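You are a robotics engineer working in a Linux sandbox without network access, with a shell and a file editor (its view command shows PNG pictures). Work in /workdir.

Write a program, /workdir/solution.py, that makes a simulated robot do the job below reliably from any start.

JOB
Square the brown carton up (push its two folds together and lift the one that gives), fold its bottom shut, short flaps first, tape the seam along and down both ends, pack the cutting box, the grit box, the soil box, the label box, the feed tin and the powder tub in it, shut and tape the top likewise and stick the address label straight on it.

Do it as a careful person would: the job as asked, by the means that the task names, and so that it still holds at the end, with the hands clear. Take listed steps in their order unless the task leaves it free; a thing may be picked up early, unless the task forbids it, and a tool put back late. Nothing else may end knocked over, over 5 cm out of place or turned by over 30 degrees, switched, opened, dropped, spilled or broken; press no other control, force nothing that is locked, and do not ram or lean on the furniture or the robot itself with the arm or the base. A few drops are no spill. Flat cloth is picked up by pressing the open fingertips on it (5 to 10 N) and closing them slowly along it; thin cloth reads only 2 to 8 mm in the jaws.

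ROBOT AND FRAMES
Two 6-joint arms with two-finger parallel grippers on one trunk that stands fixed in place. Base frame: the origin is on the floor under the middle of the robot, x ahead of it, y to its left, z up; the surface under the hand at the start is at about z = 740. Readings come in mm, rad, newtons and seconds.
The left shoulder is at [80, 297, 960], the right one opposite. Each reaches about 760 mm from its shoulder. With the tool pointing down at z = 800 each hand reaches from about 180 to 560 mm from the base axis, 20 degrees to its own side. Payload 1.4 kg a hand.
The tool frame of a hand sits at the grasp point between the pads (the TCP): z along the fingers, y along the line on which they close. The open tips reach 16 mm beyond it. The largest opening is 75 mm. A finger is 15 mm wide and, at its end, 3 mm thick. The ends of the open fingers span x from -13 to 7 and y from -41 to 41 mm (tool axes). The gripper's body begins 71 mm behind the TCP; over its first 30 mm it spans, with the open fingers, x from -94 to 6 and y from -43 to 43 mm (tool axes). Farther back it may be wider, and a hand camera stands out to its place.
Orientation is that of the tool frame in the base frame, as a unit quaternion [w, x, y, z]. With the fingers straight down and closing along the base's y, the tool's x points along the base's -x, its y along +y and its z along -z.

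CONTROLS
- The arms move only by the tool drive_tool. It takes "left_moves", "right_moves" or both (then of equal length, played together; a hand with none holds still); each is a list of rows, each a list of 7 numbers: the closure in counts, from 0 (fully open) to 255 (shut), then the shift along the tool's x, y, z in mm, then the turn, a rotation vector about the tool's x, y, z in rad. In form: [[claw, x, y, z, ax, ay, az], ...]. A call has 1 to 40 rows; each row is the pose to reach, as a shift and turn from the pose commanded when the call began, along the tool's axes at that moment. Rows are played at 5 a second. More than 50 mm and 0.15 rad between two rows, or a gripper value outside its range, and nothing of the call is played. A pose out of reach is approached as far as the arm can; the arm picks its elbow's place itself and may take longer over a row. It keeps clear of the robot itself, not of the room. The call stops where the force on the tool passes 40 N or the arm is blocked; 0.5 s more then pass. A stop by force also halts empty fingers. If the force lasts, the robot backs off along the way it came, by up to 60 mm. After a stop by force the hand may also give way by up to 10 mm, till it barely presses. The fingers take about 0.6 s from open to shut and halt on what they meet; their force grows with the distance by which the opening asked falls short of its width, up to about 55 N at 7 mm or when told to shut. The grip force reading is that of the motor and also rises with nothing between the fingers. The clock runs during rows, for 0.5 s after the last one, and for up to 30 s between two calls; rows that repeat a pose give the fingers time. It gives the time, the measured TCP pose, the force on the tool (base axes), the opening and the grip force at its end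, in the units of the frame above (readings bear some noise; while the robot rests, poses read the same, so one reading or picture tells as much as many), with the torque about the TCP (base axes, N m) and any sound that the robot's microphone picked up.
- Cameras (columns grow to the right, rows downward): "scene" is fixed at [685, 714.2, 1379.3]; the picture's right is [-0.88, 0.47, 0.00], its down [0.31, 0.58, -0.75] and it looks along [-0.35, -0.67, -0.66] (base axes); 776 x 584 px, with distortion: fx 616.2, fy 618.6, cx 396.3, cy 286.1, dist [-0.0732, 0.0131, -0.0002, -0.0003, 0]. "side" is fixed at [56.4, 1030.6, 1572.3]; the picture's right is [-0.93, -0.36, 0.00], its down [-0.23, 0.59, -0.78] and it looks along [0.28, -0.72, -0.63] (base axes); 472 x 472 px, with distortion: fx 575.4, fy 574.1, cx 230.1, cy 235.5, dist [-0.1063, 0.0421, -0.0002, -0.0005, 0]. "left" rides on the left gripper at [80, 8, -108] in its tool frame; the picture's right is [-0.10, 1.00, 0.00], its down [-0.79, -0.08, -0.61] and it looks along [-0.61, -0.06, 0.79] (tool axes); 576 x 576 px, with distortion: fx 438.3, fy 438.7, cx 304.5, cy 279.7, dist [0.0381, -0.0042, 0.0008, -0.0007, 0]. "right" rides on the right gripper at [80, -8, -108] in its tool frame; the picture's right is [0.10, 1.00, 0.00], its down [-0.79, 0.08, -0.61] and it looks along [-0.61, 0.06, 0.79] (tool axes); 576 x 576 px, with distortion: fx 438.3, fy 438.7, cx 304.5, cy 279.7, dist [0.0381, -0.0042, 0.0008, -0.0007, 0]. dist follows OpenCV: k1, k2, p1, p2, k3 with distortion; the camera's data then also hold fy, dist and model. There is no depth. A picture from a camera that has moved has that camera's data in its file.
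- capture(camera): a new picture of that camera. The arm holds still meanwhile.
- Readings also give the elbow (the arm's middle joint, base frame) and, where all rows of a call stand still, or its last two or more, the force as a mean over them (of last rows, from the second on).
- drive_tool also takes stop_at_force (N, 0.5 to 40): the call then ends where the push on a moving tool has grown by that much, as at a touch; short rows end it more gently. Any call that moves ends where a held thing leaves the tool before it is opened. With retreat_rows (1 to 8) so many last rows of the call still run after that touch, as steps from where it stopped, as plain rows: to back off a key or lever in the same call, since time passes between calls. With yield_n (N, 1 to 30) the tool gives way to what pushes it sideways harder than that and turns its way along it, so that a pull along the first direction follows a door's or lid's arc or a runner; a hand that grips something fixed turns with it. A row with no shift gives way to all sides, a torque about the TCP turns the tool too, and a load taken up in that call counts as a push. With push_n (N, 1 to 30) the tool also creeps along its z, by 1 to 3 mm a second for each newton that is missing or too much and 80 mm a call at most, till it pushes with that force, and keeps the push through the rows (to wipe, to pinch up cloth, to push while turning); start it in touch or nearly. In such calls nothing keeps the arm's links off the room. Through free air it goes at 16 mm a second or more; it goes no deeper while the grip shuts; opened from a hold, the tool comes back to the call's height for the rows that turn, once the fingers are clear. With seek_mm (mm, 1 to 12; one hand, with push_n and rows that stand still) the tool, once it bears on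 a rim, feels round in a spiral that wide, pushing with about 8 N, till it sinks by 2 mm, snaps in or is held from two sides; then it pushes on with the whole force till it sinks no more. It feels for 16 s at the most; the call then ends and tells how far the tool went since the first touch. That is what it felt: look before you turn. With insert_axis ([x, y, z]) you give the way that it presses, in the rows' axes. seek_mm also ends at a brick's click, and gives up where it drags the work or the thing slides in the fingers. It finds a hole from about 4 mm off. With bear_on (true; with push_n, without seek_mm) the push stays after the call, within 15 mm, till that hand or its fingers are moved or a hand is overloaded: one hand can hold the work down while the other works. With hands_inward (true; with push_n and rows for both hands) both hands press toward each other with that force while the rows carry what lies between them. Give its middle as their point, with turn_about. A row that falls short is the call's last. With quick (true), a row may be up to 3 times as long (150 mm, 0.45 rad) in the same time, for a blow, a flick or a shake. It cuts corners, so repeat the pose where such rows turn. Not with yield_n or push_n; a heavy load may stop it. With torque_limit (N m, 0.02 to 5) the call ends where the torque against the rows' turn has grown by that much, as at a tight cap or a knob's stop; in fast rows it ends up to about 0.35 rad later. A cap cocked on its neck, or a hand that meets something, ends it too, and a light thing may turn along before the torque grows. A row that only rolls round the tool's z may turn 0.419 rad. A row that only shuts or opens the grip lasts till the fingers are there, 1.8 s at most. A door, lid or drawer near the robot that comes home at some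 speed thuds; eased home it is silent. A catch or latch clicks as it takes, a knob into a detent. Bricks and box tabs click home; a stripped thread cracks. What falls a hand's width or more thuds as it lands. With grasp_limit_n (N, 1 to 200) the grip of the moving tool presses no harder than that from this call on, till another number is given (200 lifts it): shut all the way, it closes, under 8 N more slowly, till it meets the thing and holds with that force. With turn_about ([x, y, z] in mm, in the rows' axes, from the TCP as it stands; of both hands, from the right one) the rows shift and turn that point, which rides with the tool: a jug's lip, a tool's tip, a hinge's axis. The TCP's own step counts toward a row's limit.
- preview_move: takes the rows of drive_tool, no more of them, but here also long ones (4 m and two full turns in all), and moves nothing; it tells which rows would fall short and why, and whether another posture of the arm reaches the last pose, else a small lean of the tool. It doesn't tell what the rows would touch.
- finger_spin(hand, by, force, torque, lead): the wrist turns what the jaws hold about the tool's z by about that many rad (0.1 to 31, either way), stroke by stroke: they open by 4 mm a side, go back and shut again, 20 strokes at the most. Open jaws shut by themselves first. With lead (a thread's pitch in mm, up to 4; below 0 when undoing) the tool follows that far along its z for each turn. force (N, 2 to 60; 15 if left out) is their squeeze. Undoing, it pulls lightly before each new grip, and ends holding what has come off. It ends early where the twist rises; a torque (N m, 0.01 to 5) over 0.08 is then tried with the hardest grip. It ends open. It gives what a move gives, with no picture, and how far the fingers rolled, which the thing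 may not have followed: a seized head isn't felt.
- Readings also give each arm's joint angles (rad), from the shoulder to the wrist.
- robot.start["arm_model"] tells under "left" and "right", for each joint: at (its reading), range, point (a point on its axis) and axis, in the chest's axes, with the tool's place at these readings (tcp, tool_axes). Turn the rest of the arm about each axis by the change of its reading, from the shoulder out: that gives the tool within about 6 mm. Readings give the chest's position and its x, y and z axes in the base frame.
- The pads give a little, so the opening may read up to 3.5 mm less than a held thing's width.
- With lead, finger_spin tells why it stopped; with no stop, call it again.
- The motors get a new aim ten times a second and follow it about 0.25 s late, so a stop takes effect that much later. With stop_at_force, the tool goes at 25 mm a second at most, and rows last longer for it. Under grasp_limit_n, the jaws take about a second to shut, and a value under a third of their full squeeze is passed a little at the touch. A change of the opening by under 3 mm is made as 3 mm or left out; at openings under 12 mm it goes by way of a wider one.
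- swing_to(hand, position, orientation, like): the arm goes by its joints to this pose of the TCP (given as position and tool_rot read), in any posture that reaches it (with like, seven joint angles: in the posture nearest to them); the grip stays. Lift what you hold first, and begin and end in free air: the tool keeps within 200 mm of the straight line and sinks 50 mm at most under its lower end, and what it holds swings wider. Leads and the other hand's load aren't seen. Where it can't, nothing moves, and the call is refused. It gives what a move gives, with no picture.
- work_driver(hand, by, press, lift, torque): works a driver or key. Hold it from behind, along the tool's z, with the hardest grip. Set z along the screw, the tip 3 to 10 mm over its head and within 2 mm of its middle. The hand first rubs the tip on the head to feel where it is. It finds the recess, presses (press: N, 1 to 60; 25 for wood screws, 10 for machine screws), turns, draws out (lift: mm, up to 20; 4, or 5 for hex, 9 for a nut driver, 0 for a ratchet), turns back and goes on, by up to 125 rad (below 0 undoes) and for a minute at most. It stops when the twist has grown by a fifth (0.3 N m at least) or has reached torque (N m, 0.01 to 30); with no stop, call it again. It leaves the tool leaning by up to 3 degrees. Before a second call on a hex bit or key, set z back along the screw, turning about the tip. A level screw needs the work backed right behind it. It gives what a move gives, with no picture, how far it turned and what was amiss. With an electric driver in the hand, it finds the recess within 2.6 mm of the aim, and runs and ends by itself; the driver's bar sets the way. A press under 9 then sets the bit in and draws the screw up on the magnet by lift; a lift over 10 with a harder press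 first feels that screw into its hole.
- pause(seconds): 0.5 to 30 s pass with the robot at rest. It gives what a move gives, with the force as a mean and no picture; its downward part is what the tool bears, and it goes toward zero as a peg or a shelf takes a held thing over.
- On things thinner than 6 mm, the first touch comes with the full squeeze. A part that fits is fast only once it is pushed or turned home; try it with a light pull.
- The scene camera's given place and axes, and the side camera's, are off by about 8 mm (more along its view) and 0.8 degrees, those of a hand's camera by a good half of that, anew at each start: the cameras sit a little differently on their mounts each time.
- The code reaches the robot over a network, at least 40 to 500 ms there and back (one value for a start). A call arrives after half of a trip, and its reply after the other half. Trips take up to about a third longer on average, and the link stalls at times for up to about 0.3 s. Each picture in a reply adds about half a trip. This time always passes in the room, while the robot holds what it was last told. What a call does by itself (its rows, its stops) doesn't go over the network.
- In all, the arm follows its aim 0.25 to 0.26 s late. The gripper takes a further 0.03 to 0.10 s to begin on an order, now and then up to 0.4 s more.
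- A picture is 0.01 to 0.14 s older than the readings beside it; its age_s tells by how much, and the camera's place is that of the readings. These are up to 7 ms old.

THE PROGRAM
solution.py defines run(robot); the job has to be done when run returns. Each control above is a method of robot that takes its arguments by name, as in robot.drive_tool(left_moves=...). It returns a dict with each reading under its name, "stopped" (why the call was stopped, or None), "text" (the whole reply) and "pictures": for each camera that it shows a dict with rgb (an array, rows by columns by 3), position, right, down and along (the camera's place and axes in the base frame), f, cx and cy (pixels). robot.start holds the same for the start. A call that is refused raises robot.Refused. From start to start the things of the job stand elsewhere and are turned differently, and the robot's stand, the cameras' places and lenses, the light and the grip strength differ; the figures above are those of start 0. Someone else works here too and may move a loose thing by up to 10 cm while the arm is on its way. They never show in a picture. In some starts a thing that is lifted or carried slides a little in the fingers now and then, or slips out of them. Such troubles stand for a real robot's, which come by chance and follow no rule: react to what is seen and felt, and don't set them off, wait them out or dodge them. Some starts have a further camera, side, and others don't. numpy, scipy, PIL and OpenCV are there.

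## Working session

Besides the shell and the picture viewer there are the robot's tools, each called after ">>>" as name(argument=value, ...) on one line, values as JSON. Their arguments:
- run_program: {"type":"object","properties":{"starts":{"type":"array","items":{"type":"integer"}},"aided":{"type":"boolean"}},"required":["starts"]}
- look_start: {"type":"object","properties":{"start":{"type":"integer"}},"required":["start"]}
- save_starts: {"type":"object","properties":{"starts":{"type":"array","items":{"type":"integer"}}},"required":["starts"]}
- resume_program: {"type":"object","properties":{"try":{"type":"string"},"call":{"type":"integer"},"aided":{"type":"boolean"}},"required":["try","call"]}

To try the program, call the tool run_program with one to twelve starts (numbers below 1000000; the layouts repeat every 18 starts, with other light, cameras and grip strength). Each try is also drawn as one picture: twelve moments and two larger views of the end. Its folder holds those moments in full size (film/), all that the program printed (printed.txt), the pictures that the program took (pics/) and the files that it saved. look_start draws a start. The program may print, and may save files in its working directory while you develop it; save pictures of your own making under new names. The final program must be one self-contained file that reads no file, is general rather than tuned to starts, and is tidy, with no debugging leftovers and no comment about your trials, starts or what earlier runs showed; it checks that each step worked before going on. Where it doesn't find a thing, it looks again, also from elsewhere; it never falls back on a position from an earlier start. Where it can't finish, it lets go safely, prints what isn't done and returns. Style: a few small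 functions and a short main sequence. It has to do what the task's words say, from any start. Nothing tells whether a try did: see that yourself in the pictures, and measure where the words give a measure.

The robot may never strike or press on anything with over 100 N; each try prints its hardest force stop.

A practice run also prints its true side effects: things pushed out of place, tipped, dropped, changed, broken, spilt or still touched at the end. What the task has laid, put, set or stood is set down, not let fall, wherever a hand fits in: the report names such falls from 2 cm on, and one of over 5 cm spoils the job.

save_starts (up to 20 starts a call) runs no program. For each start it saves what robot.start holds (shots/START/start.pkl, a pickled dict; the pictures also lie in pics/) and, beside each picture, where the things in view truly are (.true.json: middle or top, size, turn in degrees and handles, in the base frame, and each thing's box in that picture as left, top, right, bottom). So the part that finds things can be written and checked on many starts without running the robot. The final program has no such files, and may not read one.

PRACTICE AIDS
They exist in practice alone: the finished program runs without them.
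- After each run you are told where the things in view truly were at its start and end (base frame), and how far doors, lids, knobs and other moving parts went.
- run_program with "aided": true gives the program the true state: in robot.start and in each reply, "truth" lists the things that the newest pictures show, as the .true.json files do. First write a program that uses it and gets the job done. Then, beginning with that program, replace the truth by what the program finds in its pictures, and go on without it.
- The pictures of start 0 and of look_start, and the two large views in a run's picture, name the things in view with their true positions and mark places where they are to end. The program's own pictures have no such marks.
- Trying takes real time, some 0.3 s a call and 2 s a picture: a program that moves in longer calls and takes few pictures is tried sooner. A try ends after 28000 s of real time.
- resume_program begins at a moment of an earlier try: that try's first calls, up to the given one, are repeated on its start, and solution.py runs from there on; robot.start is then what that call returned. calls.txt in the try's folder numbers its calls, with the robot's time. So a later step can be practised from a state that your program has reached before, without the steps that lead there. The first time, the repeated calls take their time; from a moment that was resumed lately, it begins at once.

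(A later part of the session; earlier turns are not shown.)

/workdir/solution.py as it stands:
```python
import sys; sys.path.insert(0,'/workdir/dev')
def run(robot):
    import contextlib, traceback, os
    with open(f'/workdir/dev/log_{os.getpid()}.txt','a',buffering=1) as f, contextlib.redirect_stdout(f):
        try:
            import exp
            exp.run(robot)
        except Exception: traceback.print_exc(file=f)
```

```bash
cd /workdir; cat src/e_see.py; cat src/c_model.py
```

```text
# ---------------------------------------------------------------- finding things by the outlines of their colours

# Hue, and the range of saturation over which a pixel comes to count as this colour.
TINTS = {'card': (-55, .06, .3), 'tape': (-54, .42, .56), 'gun': (-146, .1, .4), 'soil box': (-46, .25, .65), 'feed tin': (-79, .2, .7),
         'powder tub': (19, .1, .4), 'label box': (139, .1, .35), 'cutting box': (-124, .1, .45)}


@functools.lru_cache(32)
def shades(shot):
    """Each pixel's hue, saturation and brightness, freed of the camera's colour cast, and whether it is hidden."""
    logs = np.log(cv2.GaussianBlur(shot.rgb, (0, 0), .7).astype(np.float32) + 8)
    tint = logs[..., ::2] - logs[..., 1:2]
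    for radius in (.3, .2):
        some = tint[::4, ::4].reshape(-1, 2)
        tint -= np.median(some[norm(some) <= max(radius, np.percentile(norm(some), 5))], axis=0)
    return (*np.float16([heading(tint), norm(tint), logs.mean(2) - 5]), shot.clear() == 0)


@functools.lru_cache(56)
def colour_map(shot, colour):
    """How much each pixel is of a colour, from 0 to 1; for white and grey, its brightness."""
    hue, chroma, light = np.float32(shades(shot)[:3])
    if colour in TINTS:
        middle, low, high = TINTS[colour]
        return np.clip((chroma - low) / (high - low), 0, 1) * np.clip(2 - np.abs(hue - middle) / 11, 0, 1)
    return (light - chroma) / .6 if colour == 'white' else np.where(chroma < .25, light / .6, np.nan)


def outline(colour, T, size, count=3):
    """Points round a rectangle or, for one size, a disc in the xy plane of T, and their outward directions."""
    if len(size) == 1:
        outs = times(turn(Z, np.arange(0, 360, 90 / count)), X)
        points = outs * size[0] / 2
    else:
        outs = np.repeat([X, Y, -X, -Y], count, 0)
        points = (outs + np.tile(np.linspace(-.8, .8, count), 4)[:, None] * np.cross(Z, outs)) * (*size, 0) / 2
    back = ori(T).swapaxes(-1, -2)
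    return colour, points @ back + pos(T)[..., None, :], outs @ back


def contrast(shots, outlines, gap):
    """For each of a batch of models the sum of the colour steps across its outlines, and how many were in view."""
    total = seen = 0
    for colour, points, outs, *only in outlines:
        pairs = np.stack([points - gap * outs, points + gap * outs]).astype(np.float32)
        for shot in only or shots:
            sharp = colour_map(shot, colour)
            soft = cv2.GaussianBlur(sharp, (0, 0), np.clip(.35 * gap * shot.K[0, 0] / norm(points[0, 0] - pos(shot.T)), .5, 8))
            soft[shades(shot)[3]] = np.nan
            pixels = shot.project(pairs).reshape(2 * len(points), -1, 2)
            inner, outer = cv2.remap(soft, pixels, None, cv2.INTER_LINEAR, borderValue=np.nan).reshape(pairs.shape[:-1])
            total, seen = total + np.nansum(np.clip(inner - outer, -1, 1), 1), seen + np.isfinite(inner - outer).sum(1)
    return total, seen


def fit(shots, model, guess, spread, step, gaps=(12, 7, 4, 2.5, 1.6), doubt=np.inf):
    """The numbers within `spread` of a guess for which a model's outlines fit best, and the mean colour step there.

    `step` is the change of each number that moves the outlines by about 1 mm.
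    """
    random, guess, spread, step = np.random.default_rng(0), A(guess, float), A(spread, float), A(step, float)
    count = int(np.clip(np.prod(1 + 1.6 * spread / (gaps[0] * step)), 300, 15000))
    tries = np.vstack([guess, guess + spread * random.uniform(-1, 1, (count, len(guess)))])
    for gap in np.repeat(gaps, 2):
        total, seen = np.hstack([contrast(shots, model(some), gap) for some in np.array_split(tries, len(tries) // 3000 + 1)])
        score = total - ((tries - guess) / doubt) ** 2 @ np.ones(len(guess))
        order, leaders = np.argsort(-score), []
        while len(order) and len(leaders) < gap:
            kin = norm((tries[order] - tries[order[0]]) / step) < 2.5 * gap
            leaders.append(tries[order[kin][:4]].mean(0))
            order = order[~kin]
        best = score.argmax()
        tries = np.repeat(leaders, 400 // len(leaders), 0)
        tries = np.vstack([leaders, tries + .45 * gap * step * (spread > 0) * random.normal(size=tries.shape)])
    return tries[0], total[best] / (seen[best] + 10)


def flat_pose(numbers, height):
    """Level frames from rows of x, y and heading."""
    return pose(numbers[..., :3] * (1, 1, 0) + height * Z, turn(Z, numbers[..., 2]))


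GUN, FEEDER = 'tape gun', 'label feeder'
SIZES = {'powder tub': (43, 43, 40), 'label box': (90, 34, 24), 'feed tin': (51, 51, 38), 'soil box': (90, 54, 40),
         'cutting box': (105, 44, 40), 'grit box': (85, 52, 38), GUN: (307, 125, 58), FEEDER: (142, 120, 75)}
LABEL, LABEL_AT = A([114., 76]), pose((-14, 0, 37.5))


def thing(name, T):
    return Record(name=name, **vars(box(T, SIZES[name])))


def roll_outlines(T, count=3):
    face = T @ pose((37.5, 7.5, 22))
    return [outline('gun', face, (73,), count), outline('card', face, (106,), count)]


def thing_outlines(name, T):
    length, width, height = SIZES[name]
    top = moved(T, height / 2 * Z)
    if name == FEEDER:
        return [outline('white', T @ LABEL_AT, LABEL, 4)]
    if name == GUN:
        return roll_outlines(T) + [outline('gun', T @ pose((-88.5, -17.5, up)), (126, 22), 5) for up in (-13, 13)]
    if length == width:
        return [outline(name, moved(top, -down * Z), (length,)) for down in (0, 10)]
    if name not in TINTS:
        return [outline('grey', top, (length - 8, .78 * width))]
    return [outline('white', top, (length - 8, .78 * width))] + [outline(name, moved(top, -down * Z), (length, width)) for down in (0, height)]


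def fit_thing(shots, name, guess, spread):
    """The thing as it is seen on the table, given how far its x, y and heading may be from a guess; None if it is not seen."""
    length, width, height = SIZES[name]
    numbers, quality = fit(shots, lambda n: thing_outlines(name, flat_pose(n, TABLE + height / 2)),
                           guess, A(spread) * (1, 1, length > width), (1, 1, 140 / length))
    note('thing', name, numbers, quality, shots)  # DEV
    return thing(name, flat_pose(numbers, TABLE + height / 2)) if quality > {GUN: .1, FEEDER: .2}.get(name, .16) else None


def refit(shots, item):
    guess = (*pos(item.T)[:2], heading(item.T[:3, 0]))
    return fit_thing(shots, item.name, guess, (115, 115, 45 if item.name in (GUN, FEEDER) else 90))


def carton_edges(carton):
    """Points on the edges of the carton's panels, and their outward directions."""
    parts = [outline('card', b.T @ pose(R=axes(X, Y)), 2 * b.half[1:], 4)[1:] for b in carton.panels()]
    return [np.concatenate(part, -2) for part in zip(*parts)]


def border(shot, carton):
    """Which of the carton's edge points lie on its border in a picture, and the directions straight across the border there."""
    points, outs = carton_edges(carton)
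    normals, covered = np.repeat([b.T[:3, 0] for b in carton.panels()], 16, 0), np.zeros(shot.rgb.shape[:2], np.uint8)
    across = unit(np.cross(np.cross(normals, outs), points - pos(shot.T)))
    across *= np.sign((across * outs).sum(1, keepdims=True))
    for b in carton.panels():
        corners = shot.project(apply(b.T, A(list(itertools.product((-1, 1), repeat=3))) * b.half))
        cv2.fillConvexPoly(covered, cv2.convexHull(np.int32(corners.clip(-5000, 5000))), 1)
    free = ndimage.map_coordinates(covered, shot.project(points + 5 * across).T[::-1], order=0) == 0
    return free, across[free], np.abs((across * normals).sum(1, keepdims=True))[free] * across[free] * CARD / 2


def resting(carton):
    """The carton raised or lowered on to the table."""
    lowest = np.min([b.T[..., 2, 3] - np.abs(b.T[..., 2, :3]) @ b.half for b in carton.panels()], axis=0)
    return carton.but(T=moved(carton.T, (TABLE - lowest)[..., None] * Z))


def fit_carton(shots, cartons, shift=110, swing=30, corner=5, flaps=0):
    """The carton as it is seen, given the states it may be in and how far its place, heading, corner and flaps may differ; or None."""
    def attempt(carton):
        def varied(n):
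            T = pose(n[..., :3] * (1, 1, 0), turn(Z, n[..., 2]) @ ori(carton.T))
            return resting(Carton(T, np.maximum(2, n[..., 3]), n[..., 4:]))

        def model(n):
            points = carton_edges(varied(n))[0]
            return [('card', points[:, free] + skin, across, shot) for shot, (free, across, skin) in zip(shots, borders)]
        upper = (np.arange(8) < 4) == (carton.T[2, 2] > 0)
        numbers, shape = np.r_[pos(carton.T)[:2], 0, carton.corner, carton.flaps], np.r_[corner * (carton.corner > 2), flaps * upper]
        for spread, gaps in ((np.r_[shift, shift, swing, 0 * shape], (18, 10)), (np.r_[5 + corner, 5 + corner, 4, shape], (9, 6)),
                             (np.r_[4, 4, 2, shape / 3], (5, 3.5)), (np.r_[2, 2, 1, shape / 6], (3, 2))):
            borders = [border(shot, varied(numbers)) for shot in shots]
            numbers = fit(shots, model, numbers, spread, np.r_[1, 1, .45, .5, [.8] * 8], gaps, np.r_[[np.inf] * 3, shape + 1])[0]
        total, seen = contrast(shots, model(numbers[None]), 4)
        return varied(numbers), total[0] / (seen[0] + 10)
    found, quality = max(map(attempt, cartons), key=lambda result: result[1])
    note('carton', found, cartons[0], quality, shots)  # DEV
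    return found if quality > .42 else None


def find_board(points):
    """The sloping board, from the features that lie above the other things."""
    high = points[(points[:, 2] > TABLE + 50) & (points[:, 0] > 450)]
    back = high[:, 0] - (high[:, 2] - 873) * np.tan(np.radians(28))
    on = np.abs(back - np.median(back)) < 20
    if on.sum() < 10:
        raise Failed('the board is not seen')
    slope, at = np.polyfit(high[on, 1], back[on], 1)
    low, top = high[on, 1].min(), high[on, 1].max()
    face = pose((at + slope * (low + top) / 2, (low + top) / 2, 873), turn(Z, -np.degrees(slope)) @ turn(Y, 28.))
    return box(face @ pose(30 * X), (60, max(430, 840 - (top - low)), 304))


class Scene:
    """Where the things are, as last seen."""

    def __init__(self, board):
        self.board, self.things, self.packed, self.carton = board, {}, [], None
        self.shots = []         # the newest pictures
        self.spot = None        # where the carton is to stand
        self.home = None        # where the tape gun belongs

    def room(self, *but):
        return [self.board] + [item for name, item in self.things.items() if name not in but]

    def boxes(self, *but):
        return self.room(*but) + (self.carton.panels() if self.carton else [])

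    def on_table(self, points):
        """How far points lie inside the part of the table that the things' first places show to be there."""
        return np.minimum(points[..., 0] - self.near, self.left - points[..., 1])


def seek(rig, scene, what, target, finder, shots=(), arms=None, distance=480):
    """Looks at a place, and again from elsewhere, until the finder sees its thing in the pictures."""
    found, shots = shots and finder(shots), list(shots)
    scene.shots = shots
    for bearing in (45, -10, 80):
        if found:
            return found
        for arm in rig.arms if arms is None else arms:
            shots.append(look(rig, arm, target, distance, scene.boxes(), -bearing * arm.side))
        shots += [rig.shoot(name) for name in rig.fixed]
        found = finder(shots)
    if not found:
        raise Failed(f'the {what} is not seen')
    return found


def see_thing(rig, scene, name):
    item = scene.things[name]
    arm = rig.left if item.T[1, 3] > -60 else rig.right
    item.T = seek(rig, scene, name, pos(item.T), lambda shots: refit(shots, item), arms=[arm], distance=360).T
    return item


def see_carton(rig, scene, expected=None, arms=None, **doubts):
    """Finds the carton anew; the first of the expected states is the likely one."""
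    expected = expected or [scene.carton]
    scene.carton = expected[0]

    def finder(shots):
        return fit_carton(shots, expected, **doubts) or fit_carton(shots, expected, **{**doubts, 'shift': 230, 'swing': 60})
    scene.carton = seek(rig, scene, 'carton', pos(scene.carton.T), finder, arms=arms)
    return scene.carton


def align_camera(shot, scene):
    """Corrects a fixed camera's place by the outlines of the things, where features have left it off."""
    free, across, skin = border(shot, scene.carton)
    outlines = [('card', carton_edges(scene.carton)[0][free] + skin, across)]
    outlines += [part for name, item in scene.things.items() for part in thing_outlines(name, item.T)]

    def model(n):
        back = shot.T @ inv(nudge(n)) @ inv(shot.T)
        return [(colour, apply(back[:, None], points), outs) for colour, points, outs in outlines]
    step = np.r_[3, 3, 4, A([1, 1, 3]) / 1200]
    change, quality = fit([shot], model, np.zeros(6), (0, 0, 0, .035, .035, .02), step, (12, 7))
    change, quality = fit([shot], model, change, 3 * step, step, (5, 3.5, 2.5, 2), 4 * step)
    note('align', shot.name, change[:3], 1000 * change[3:], 100 * quality)  # DEV
    if quality > .15:
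        shot.error += change
        shot.T = shot.place(shot.error)


def refine_board(shots, board):
    """The board as its outline is seen."""
    face = board.T @ pose(-30 * X) @ pose(R=axes(X, Y))

    def varied(n):
        return pose(pos(face) + n[..., :3] * (1, 1, 0), turn(Z, n[..., 2]) @ ori(face))
    numbers, quality = fit(shots, lambda n: [outline('white', varied(n), (420, 297), 8)], np.zeros(3), (20, 130, 6), (1, 1, .3), (14, 8, 5, 3))
    note('board', numbers, 100 * quality)  # DEV
    return box(varied(numbers) @ pose(R=axes(X, Y).T) @ pose(30 * X), (60, 436, 304)) if quality > .12 else board


def find_things(rig):
    """Calibrates the arms and cameras and finds everything on the table."""
    shots = survey(rig)
    scene = Scene(find_board(calibrate(rig, shots)))
    for arm in rig.arms:
        arm.aim = arm.T
    regions = {GUN: ((470, -420, 5), (170, 170, 35)), FEEDER: ((690, -260, 0), (180, 200, 40))}
    for name in SIZES:
        guess, spread = regions.get(name, ((480, 200, 0), (320, 300, 90)))
        scene.things[name] = seek(rig, scene, name, A([*guess[:2], TABLE]), lambda s: fit_thing(s, name, guess, spread), shots)
    flat = lying(A([430, 90, TABLE + CARD]), -Y, 2.)
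    scene.carton = seek(rig, scene, 'carton', pos(flat.T), lambda s: fit_carton(s, [flat], 190, 35), shots)
    for shot in shots:
        if shot.name in rig.fixed:
            align_camera(shot, scene)
    scene.board = refine_board(shots, scene.board)
    points = np.vstack([apply(item.T, rim(item.half)) for item in scene.things.values()])
    scene.near, scene.left = min(points[:, 0].min(), scene.carton.T[0, 3] - 120), points[:, 1].max()
    return scene

# ---------------------------------------------------------------- the carton's build

LENGTH, WIDTH, HEIGHT, FLAP, CARD = 240., 170., 101., 86., 3.5
TOP = HEIGHT / 2 + CARD / 2


class Carton:
    """x runs along the long walls, z along the tube. The flaps are counted +x, +y, -x, -y, first at the +z end."""

    def __init__(self, T, corner=90., flaps=(0,) * 8):
        self.T, self.corner, self.flaps = T, corner, A(flaps, float)

    def but(self, **changes):
        return Carton(**{**vars(self), **changes})

    def folded(self, angles):
        flaps = self.flaps.copy()
        flaps[list(angles)] = list(angles.values())
        return self.but(flaps=flaps)

    def wall(self, k):
        """A wall's frame: at its middle, x outward, z along the tube."""
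        across = times(turn(Z, self.corner), X)
        middle, out = (WIDTH / 2 * across, Y) if k % 2 else (LENGTH / 2 * X, np.cross(across, Z))
        sign = 1 if k % 4 < 2 else -1
        return self.T @ pose(sign * (middle + CARD / 2 * out), axes(Z, sign * out))

    def flap(self, k):
        """A flap's frame: at the middle of its crease, x outward, z toward its free edge."""
        end = pose(R=turn(X, 180. * (k > 3))) @ pose((0, 0, HEIGHT / 2 - (0 if k % 2 else 4)))
        return self.wall(k) @ end @ pose(R=turn(Y, -(self.flaps[..., k])))

    def panels(self):
        spans = (WIDTH, LENGTH) * 4
        walls = [box(self.wall(k), (CARD, spans[k], HEIGHT - (0 if k % 2 else 8))) for k in range(4)]
        return walls + [box(self.flap(k) @ pose(FLAP / 2 * Z), (CARD, spans[k] - 6, FLAP)) for k in range(8)]
```

```bash
cd /workdir; cat dev/lib.py; cat dev/show.py; cat dev/build.py; cat dev/ed.py; cat dev/aid.py | head -80
```

```text
import glob,pickle,time,os
os.environ['OPENBLAS_NUM_THREADS']='1'
for f in sorted(glob.glob('/workdir/src/[a-y]_*.py')): exec(compile(open(f).read(),f,'exec'))
np.set_printoptions(precision=1,suppress=True,linewidth=170); cv2.setNumThreads(1)
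exec(compile(open('/workdir/dev/aid.py').read(),'aid.py','exec'))
import glob,re,sys
for f in sorted(glob.glob('/workdir/dev/log*.txt')):
    s=open(f).read()
    s=re.sub(r'\[tape( [5-9]{2}){8}\]','[T]',s); s=re.sub(r'\[gun [^\]]*\] ?',lambda m:m[0] if max(map(abs,map(int,m[0].strip('[] ').split()[1:5])))>6 else '',s)
    s=re.sub(r' ?c\d+(\([^)]*\))?(?= |\n)(?! at)','',s); s=re.sub(r' ?\b\w+>?:\d(\([^)]*\))?(?= |\n)','',s); s=re.sub(r' ?\[[a-z ]+ \d+ e-?[0-5] -?[0-5] -?[0-5] q\d+/\d+\]','',s)
    s=re.sub(r'  c\d+ at[^\n]*seen -?[0-3] -?[0-3] -?[0-4] r[01] [^\n]*\n',lambda m:'' if max(map(abs,map(int,re.search(r'guess (\S+) (\S+)',m[0]).groups())))<25 else m[0],s)
    s=re.sub(r'(left|right) hand the arm would meet the (other arm|robot.s body)',lambda m:m[1][0]+('-arm' if 'other' in m[2] else '-body'),s)
    s=re.sub(r'(\[ahead [^\]]*\] ?){5}',lambda m:m[0] if max(abs(int(x)) for x in re.findall(r'(-?\d+)\]',m[0]))>10 else '',s); s=re.sub(r'(\[(align|board)[^\]]*\] ?)|c55 at.*\n|\[wall -?\d( -?\d+ rip)?\] ?|<\d+ snap> ?| real.*|roll:\d+\(136 -57 48\)| cams| y-?\d+ worst','',s)
    s=re.sub(r'((<\d+ [lr]-\w+> ?){3})(<\d+ [lr]-\w+> ?)+',r'\1.. ',s); s=re.sub(r'\] \[feel','',s)
    s=re.sub(r'\n(\d+) \w+ @',r' |\1@',s); s=re.sub(r'\n? {2,}',' ',s); s=re.sub(r'\n\s*\n','\n',s); print(s.strip())
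import glob,re,sys
s=''.join(open(f).read() for f in sorted(glob.glob('/workdir/src/[a-y]_*.py')))
if 'dev' not in sys.argv: s=''.join(l for l in s.splitlines(True) if not l.rstrip().endswith('# DEV'))
s=re.sub(r'\n+(# -{20,} )',r'\n\n\n\1',s).rstrip()+'\n'
open(sys.argv[1] if len(sys.argv)>1 else '/workdir/solution.py','w').write(s); print(len(s.splitlines()),'lines')
def sub(path, old, new, count=1):
    path='/workdir/src/'+path if '/' not in path else path
    s=open(path).read()
    assert old in s, (path, old)
    open(path,'w').write(s.replace(old,new) if count==0 else s.replace(old,new,count))
def swap(path, first, nxt, new):
    path='/workdir/src/'+path if '/' not in path else path
    s=open(path).read(); a=s.index(first); b=s.index(nxt,a+1) if nxt else len(s)
    open(path,'w').write(s[:a]+new+s[b:])
# practice helpers
import resource,copy
LOG=Record(rig=None,gauge=np.eye(4),line=[],keep=True,quiet=False,verbose=False,flaps=0,corner=0)
def out(*a):
    flush(); print(*a)
def flush():
    if LOG.line: builtins.print('    '+' '.join(LOG.line)); LOG.line=[]
import builtins
def print(*a,**k):
    if LOG.line: l=LOG.line; LOG.line=[]; builtins.print('    '+' '.join(l))
    builtins.print(*a,**k)
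def ints(v): return ' '.join(f'{x:.0f}' for x in np.ravel(v)).replace('-0','0')
_call=Rig.call
def call(s,name,**k):
    s.n=getattr(s,'n',0)+1; r=_call(s,name,**k); s.last=r; LOG.rig=s
    for t in r.get('truth',[]) if r.get('pictures') else []: s.__dict__.setdefault('truth',{})[t['name'].replace('brown carton ','')]=dict(t,n=s.n,clock=s.clock)
    if name=='drive_tool':
        extra=[l for l in r['text'].split('\n') if not l.startswith(('left_','right_','chest','clock','stops so far','left joints','right joints'))]
        for l in [l for l in extra if l.replace(', rip','')!='heard: rip']: LOG.quiet or LOG.line.append(f'<{s.n} '+(l.replace('heard: ','')[:26] if l.startswith('heard') else re.sub(r'out of reach, approached as far as the arm can: row.*?: |; short.*|the force on the tool passed its limit | \(the readings.*|; the commanded.*','',l)[:80])+'>')
    return r
Rig.call=call
TRUE={GUN:'green tape gun',FEEDER:'address label'}
def true_numbers(rig,name):
    t=rig.truth.get(TRUE.get(name,name))
    if not t: return None
    T=pose(t['centre'],turn(Z,float(t['yaw'])+90*(name==FEEDER)))
    if name==FEEDER: T=T@inv(LABEL_AT)
    return getattr(rig,'gauge',np.eye(4))@T
def truth_of(s):
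    import json; t={}
    for f in glob.glob(f'/workdir/shots/{s}/pics/*.true.json'): t.update({x['name'].replace('brown carton ',''):x for x in json.load(open(f))['things']})
    return t
def truth_carton(t):
    th=[v['now'] if k!='back wall' else 180-v['now'] for k,v in t.items() if k.endswith('wall')]
    c=Carton(pose(),np.mean(th) if th else 2); P=[];Q=[]
    for k,n in enumerate(('right','back','left','front')):
        key=n+' wall' if n!='front' else 'brown carton'
        if key in t: P.append(pos(c.wall(k))); Q.append(t[key]['centre'])
        for j,e in ((k,'bottom'),(k+4,'top')):
            if f'{n} {e} flap' in t:
                v=t[f'{n} {e} flap']; c.flaps[j]=v['now']; P+=[pos(c.flap(j)),apply(c.flap(j),43*Z)]; Q+=[v['pivot'],v['centre']]
    P,Q=A(P),A(Q); R=Rotation.align_vectors(Q-Q.mean(0),P-P.mean(0))[0].as_matrix(); c.T=pose(Q.mean(0)-R@P.mean(0),R); return c
def true_carton(rig,shoot=False):
    if shoot: [rig.shoot(c) for c in rig.fixed]
    last=max(v.get('clock',0) for v in rig.truth.values()); t={k:v for k,v in rig.truth.items() if v.get('clock',0)>last-(.1 if shoot else 9)}; c=truth_carton(t)
    for j in range(8):
        k=('right','back','left','front')[j%4]+(' bottom flap',' top flap')[j//4]
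        if k not in t and k in rig.truth: c.flaps[j]=rig.truth[k]['now']
    c.T=getattr(rig,'gauge',np.eye(4))@c.T; return c
def slim(shots):
    o=[]
    for s in shots:
        c=copy.copy(s); c.__dict__={k:v for k,v in vars(s).items() if k not in('spots','looks')}; c.rgb=cv2.imencode('.png',s.rgb)[1]; o.append(c)
    return o
def fat(shots):
    for s in shots: s.rgb=cv2.imdecode(s.rgb,1)
    return shots
def keep(kind,shots,**d):
    rig=LOG.rig
    if LOG.keep and len(shots)<20: pickle.dump(Record(shots=slim(shots),**d),open(f'/workdir/dev/looks/{rig.tag}_{rig.n:04}_{kind}.pkl','wb'))
def note(kind,*a):
    rig=LOG.rig
    if rig is None: return
    has=bool(getattr(rig,'truth',None)) and hasattr(rig,'gauge')
    try:
        if kind=='cost':
            if a[1]>4 or LOG.verbose or len(a)>2 or a[0][-1]=='>': LOG.line.append(f'{a[0]}:{a[1]:.0f}'+(f'({ints(a[2])})' if len(a)>2 else ''))
        elif kind=='thing':
            name,n,q,shots=a; T=true_numbers(rig,name) if has else None
            e=[0,0,0] if T is None else [*(n[:2]-pos(T)[:2]),0 if SIZES[name][0]==SIZES[name][1] else (n[2]-heading(T[:3,0])+90)%180-90]
            if len(shots)<20 and (np.abs(e).max()>2.5 or q<.22 or LOG.verbose): LOG.line.append(f'[{name[:7]} {rig.n} e{ints(e)} q{100*q:.0f}/{len(shots)}]')
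            keep('thing',shots,name=name,found=n,quality=q,true=T)
        elif kind=='carton':
            c,guess,q,shots=a; t=true_carton(rig) if has else c; up=slice(0,4) if c.T[2,2]>0 else slice(4,8); lyingc=abs(c.T[2,2])<.5
            e=norm(pos(c.T)-pos(t.T))>4 or apart(ori(c.T),ori(t.T))>1.5 or q<.55; g=norm(pos(guess.T)-pos(t.T))>9 or apart(ori(guess.T),ori(t.T))>4
            if not(e or g or LOG.verbose or not has): LOG.line.append(f'c{rig.n}'+(f'({ints(pos(t.T)[:2])} h{heading(t.T[:3,0])%180:.0f} k{t.corner:.0f}'+('' if lyingc else f' f{ints(t.flaps[up])}')+')' if abs(t.flaps-LOG.flaps).max()>6 or abs(t.corner-LOG.corner)>6 else '')); LOG.flaps,LOG.corner=t.flaps,t.corner
            else: out(f'  c{rig.n} at {ints(pos(t.T)[:2])} h{heading(t.T[:3,0])%180:.0f} k{t.corner:.0f}'+(f' f[{ints(t.flaps)}]' if t.corner>20 else '')+f' | guess {ints((pos(guess.T)-pos(t.T)))} r{apart(ori(guess.T),ori(t.T)):.0f} | seen {ints(pos(c.T)-pos(t.T))} r{apart(ori(c.T),ori(t.T)):.0f} k{c.corner-t.corner:.0f}'+('' if lyingc else f' f[{ints((c.flaps-t.flaps)[up])}]')+f' q{100*q:.0f}/{len(shots)}')
            keep('carton',shots,found=c,guess=guess,quality=q,true=t)
        elif kind=='tape':
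            LOG.line.append(f'[tape '+' '.join(''.join(str(min(9,int(10*v))) for v in r) for r in a[0])+']'); keep('tape',a[2],carton=a[1])
```

```bash
cd /workdir; rm -f dev/log* pics/a.png; rm -rf /tmp/src_v143; cp -r src /tmp/src_v143; df -h /workdir | tail -1; du -sh runs dev; sed -n 80,200p dev/aid.py
```

```text
/dev/vda        252G  9.1G   73G  12% /
4.4G	runs
3.1G	dev
            LOG.line.append(f'[tape '+' '.join(''.join(str(min(9,int(10*v))) for v in r) for r in a[0])+']'); keep('tape',a[2],carton=a[1])
        elif kind=='label':
            LOG.line.append(f'[label {ints(a[0])} q{100*a[1]:.0f}]'); keep('label',a[2],found=a[0],quality=a[1])
        elif kind=='grip':
            if abs(a[1]-a[2])>3.5: LOG.line.append(f'[grip {a[0]} {a[1]:.0f}/{a[2]:.0f}]')
        else: LOG.line.append(f'[{kind} '+' '.join(ints(x) if not isinstance(x,str) else x for x in a)+']')
    except Exception as e: out('note failed',kind,repr(e))
def stamp(r): return f"{r.get('clock',0):.2f}_{r['left_position'][0]:.1f}_{r['right_position'][0]:.1f}"
def save(rig,scene,i,**more):
    if 'left_position' not in rig.last or 'clock' not in rig.last: rig.wait(.5)
    d={k:v for k,v in vars(rig).items() if k not in('robot','last','shots')}; pickle.dump((d,scene,i,more),open(f'/workdir/dev/states/{rig.tag}_{i}_{rig.n}_{stamp(rig.last)}.pkl','wb'))
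def load(robot,pat=None):
    fs=sorted(glob.glob(f'/workdir/dev/states/{pat or "*"}.pkl'),key=os.path.getmtime)[::-1]; num=lambda s:A(s.split('_')[-3:],float)
    f=fs[0] if pat else min(fs,key=lambda f:norm(num(f[:-4])-num(stamp(robot.start))))
    if not pat: print('=== load',os.path.basename(f),stamp(robot.start))
    d,scene,i,more=pickle.load(open(f,'rb')); rig=Rig.__new__(Rig); rig.__dict__.update(d); rig.robot=robot; rig.heard=set(); rig.errors={n:rig.error[k] for n,k in SLOTS.items()}; [(setattr(a,'error',rig.errors[a.hand]),a.__dict__.setdefault('held',None)) for a in rig.arms]
    if robot: rig.take(robot.start); rig.last=robot.start
    LOG.rig=rig; return rig,scene,i
def begin(robot):
    if robot.start.get('clock',0)>0: return load(robot)
    rig=Rig(robot); rig.truth={t['name'].replace('brown carton ',''):dict(t,n=0) for t in robot.start.get('truth',[])}
    cam=robot.start['pictures']['scene']['position']; rig.tag=f'{int(round(cam[0]*10))}'
    scene=find_things(rig); c=pos(scene.carton.T)
    lay=int(np.argmin([norm(A(truth_of(i).get('brown carton',{'centre':[0]*3})['centre'])[:2]+[0,-85]-c[:2])+sum(norm(A(truth_of(i)[n]['centre'])-pos(scene.things[n].T)) if n in truth_of(i) else 15 for n in GOODS) for i in range(18)]))
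    rig.tag=f'{lay:02}-{rig.tag}'
    if rig.truth:
        names=[n for n in SIZES if true_numbers(rig,n) is not None and n!=FEEDER]; f=A([pos(scene.things[n].T) for n in names]+[c]); t=A([pos(true_numbers(rig,n)) for n in names]+[pos(true_carton(rig).T)]); f[:,2]=t[:,2]=0
        R=Rotation.align_vectors(f-f.mean(0),t-t.mean(0))[0].as_matrix(); rig.gauge=pose(f.mean(0)-R@t.mean(0),R); worst=norm(apply(rig.gauge,t)-f).max()
    else: worst=0
    out(f'=== {rig.tag} cams {rig.fixed} y{cam[1]:.0f} worst {worst:.0f} near {scene.near:.0f}'); return rig,scene,0
def play(robot,stop=99,retry=True):
    t0=time.time(); rig,scene,first=begin(robot)
    try:
        for i,step in list(enumerate(STEPS))[first:stop]:
            save(rig,scene,i); out(f'{i} {step.__name__} @{rig.n}'); persist(rig,scene,step) if retry else step(rig,scene)
        save(rig,scene,min(stop,len(STEPS)))
        if stop>=len(STEPS): clear_hands(rig,scene)
        out('DONE',end:='')
    except Failed as e: out('FAILED',rig.n,repr(e))
    finally: out(f'  end @{rig.n} sim {rig.clock:.0f} real {time.time()-t0:.0f} cpu {time.process_time():.0f} mem {resource.getrusage(0).ru_maxrss//1024}')
    return rig,scene
def snap(rig,c):
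    p=rig.shoot(c); rig.__dict__.setdefault('shots',[]).append(p); return p
def sheet(ps,cols=4,h=400,name='a'):
    ims=[np.ascontiguousarray((p.rgb if hasattr(p,'rgb') else p)[...,::-1]) for p in ps]; ims=[cv2.resize(i,(i.shape[1]*h//i.shape[0],h),interpolation=cv2.INTER_AREA) for i in ims]
    rows=[np.hstack(ims[i:i+cols]) for i in range(0,len(ims),cols)]; w=max(r.shape[1] for r in rows)
    cv2.imwrite(f'/workdir/pics/{name}.png',np.vstack([np.pad(r,((0,0),(0,w-r.shape[1]),(0,0))) for r in rows]))
def drawn(shot,*sets):
    im=shot.rgb.copy()
    for bs,col in sets:
        for b in bs:
            P=shot.project(apply(b.T,A(list(itertools.product((-1,1),repeat=3)))*b.half)); cv2.polylines(im,[cv2.convexHull(np.int32(P.clip(-3000,3000)))],True,col)
    return im
def looks(pat):
    for f in sorted(glob.glob(f'/workdir/dev/looks/{pat}.pkl')):
        d=pickle.load(open(f,'rb')); fat(d.shots); d.file=os.path.basename(f)[:-4]; yield d
def brief(rig,tag='',*arms):
    out(f'{tag} [{rig.n}]',' | '.join(f"{a.hand[0]} {ints(apply(a.T,a.point))} e{ints(apply(a.T,a.point)-apply(a.aim,a.point))} r{apart(ori(a.T),ori(a.aim)):.0f} F{ints(a.felt)} w{a.opening:.0f}" for a in arms or rig.arms))
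def dirs(p): return [(int(heading(T[:3,2])),int(angle(T[:3,2],-Z)),int(heading(T[:3,0]))) for T in p]
def dataset(pat="*",k=0,n=1):
    for f in sorted(glob.glob(f"/workdir/dev/set/{pat}.pkl"))[k::n]: yield pickle.load(open(f,'rb'))
def trace(cams=(),split=True,when=lambda rig:True):
    """prints the state after every stage of every move"""
    _move=Rig.move
    def move(s,paths,forces=None,widths=None,**k):
        n=max(len(np.reshape(p,(-1,4,4))) for p in paths.values())
        if not when(s) or (n>9 and not forces): return _move(s,paths,forces,widths=widths,**k)
        for i in range(n) if split else [None]:
            pick=lambda d,sh:d and {a:(v if i is None else np.broadcast_to(v,(n,)+sh)[i]) for a,v in d.items()}
            r=_move(s,pick(paths,(4,4)),pick(forces,(3,)),widths=pick(widths,()),**k)
            t=true_carton(s,True); [snap(s,c) for c in cams]
            brief(s,f'{ints(pos(t.T))} h{heading(t.T[:3,0])%180:.0f} k{t.corner:.0f}'+(f' f[{ints(t.flaps[:4] if t.T[2,2]>0 else t.flaps[4:])}]' if abs(t.T[2,2])>.5 else ''),*paths)
            if r: return r
    Rig.move=move
def gun_state(rig,tag=''):
    rig.shoot('scene'); t=rig.truth['green tape gun']; G=inv(rig.right.T@inv(rig.right.hold))@rig.gauge
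    c,h=apply(G,t['centre']),apply(G,t['handles'][0]); out(f'  {tag} @{rig.n} t{rig.clock:.0f} gun {ints(c)} handle {ints(h)} droop {np.degrees(np.arctan2(h[2]-c[2],c[0]-h[0])):.1f} tilt {t.get("tilt")} w{rig.right.opening:.1f} f{rig.last.get("right_grasp_force")}'+('' if t['n']==rig.n else ' old'))
def held_trace():
    """after each move with a load: where the thing truly is in the hand"""
    _move=Rig.move; import lib; _grasp=lib.grasp
    def grasp(rig,scene,arm,name,*a): LOG.held=name; return _grasp(rig,scene,arm,name,*a)
    lib.grasp=grasp
    def move(s,paths,*a,**k):
        arms=[x for x in paths if x.load and LOG.held!=GUN]
        try: return _move(s,paths,*a,**k)
        finally:
            for arm in arms:
                s.shoot(arm.hand); t=s.truth.get(LOG.held); G=arm.T@inv(arm.hold)
                LOG.line.append(f"{{{s.n} z{G[2,3]-740:.0f} w{arm.opening:.0f} "+(f"{ints(apply(inv(G)@s.gauge,t['centre']))} t{t.get('tilt',0):.0f}/{angle(G[:3,2],Z):.0f}" if t and t['n']==s.n else '?')+'}')
    Rig.move=move
```

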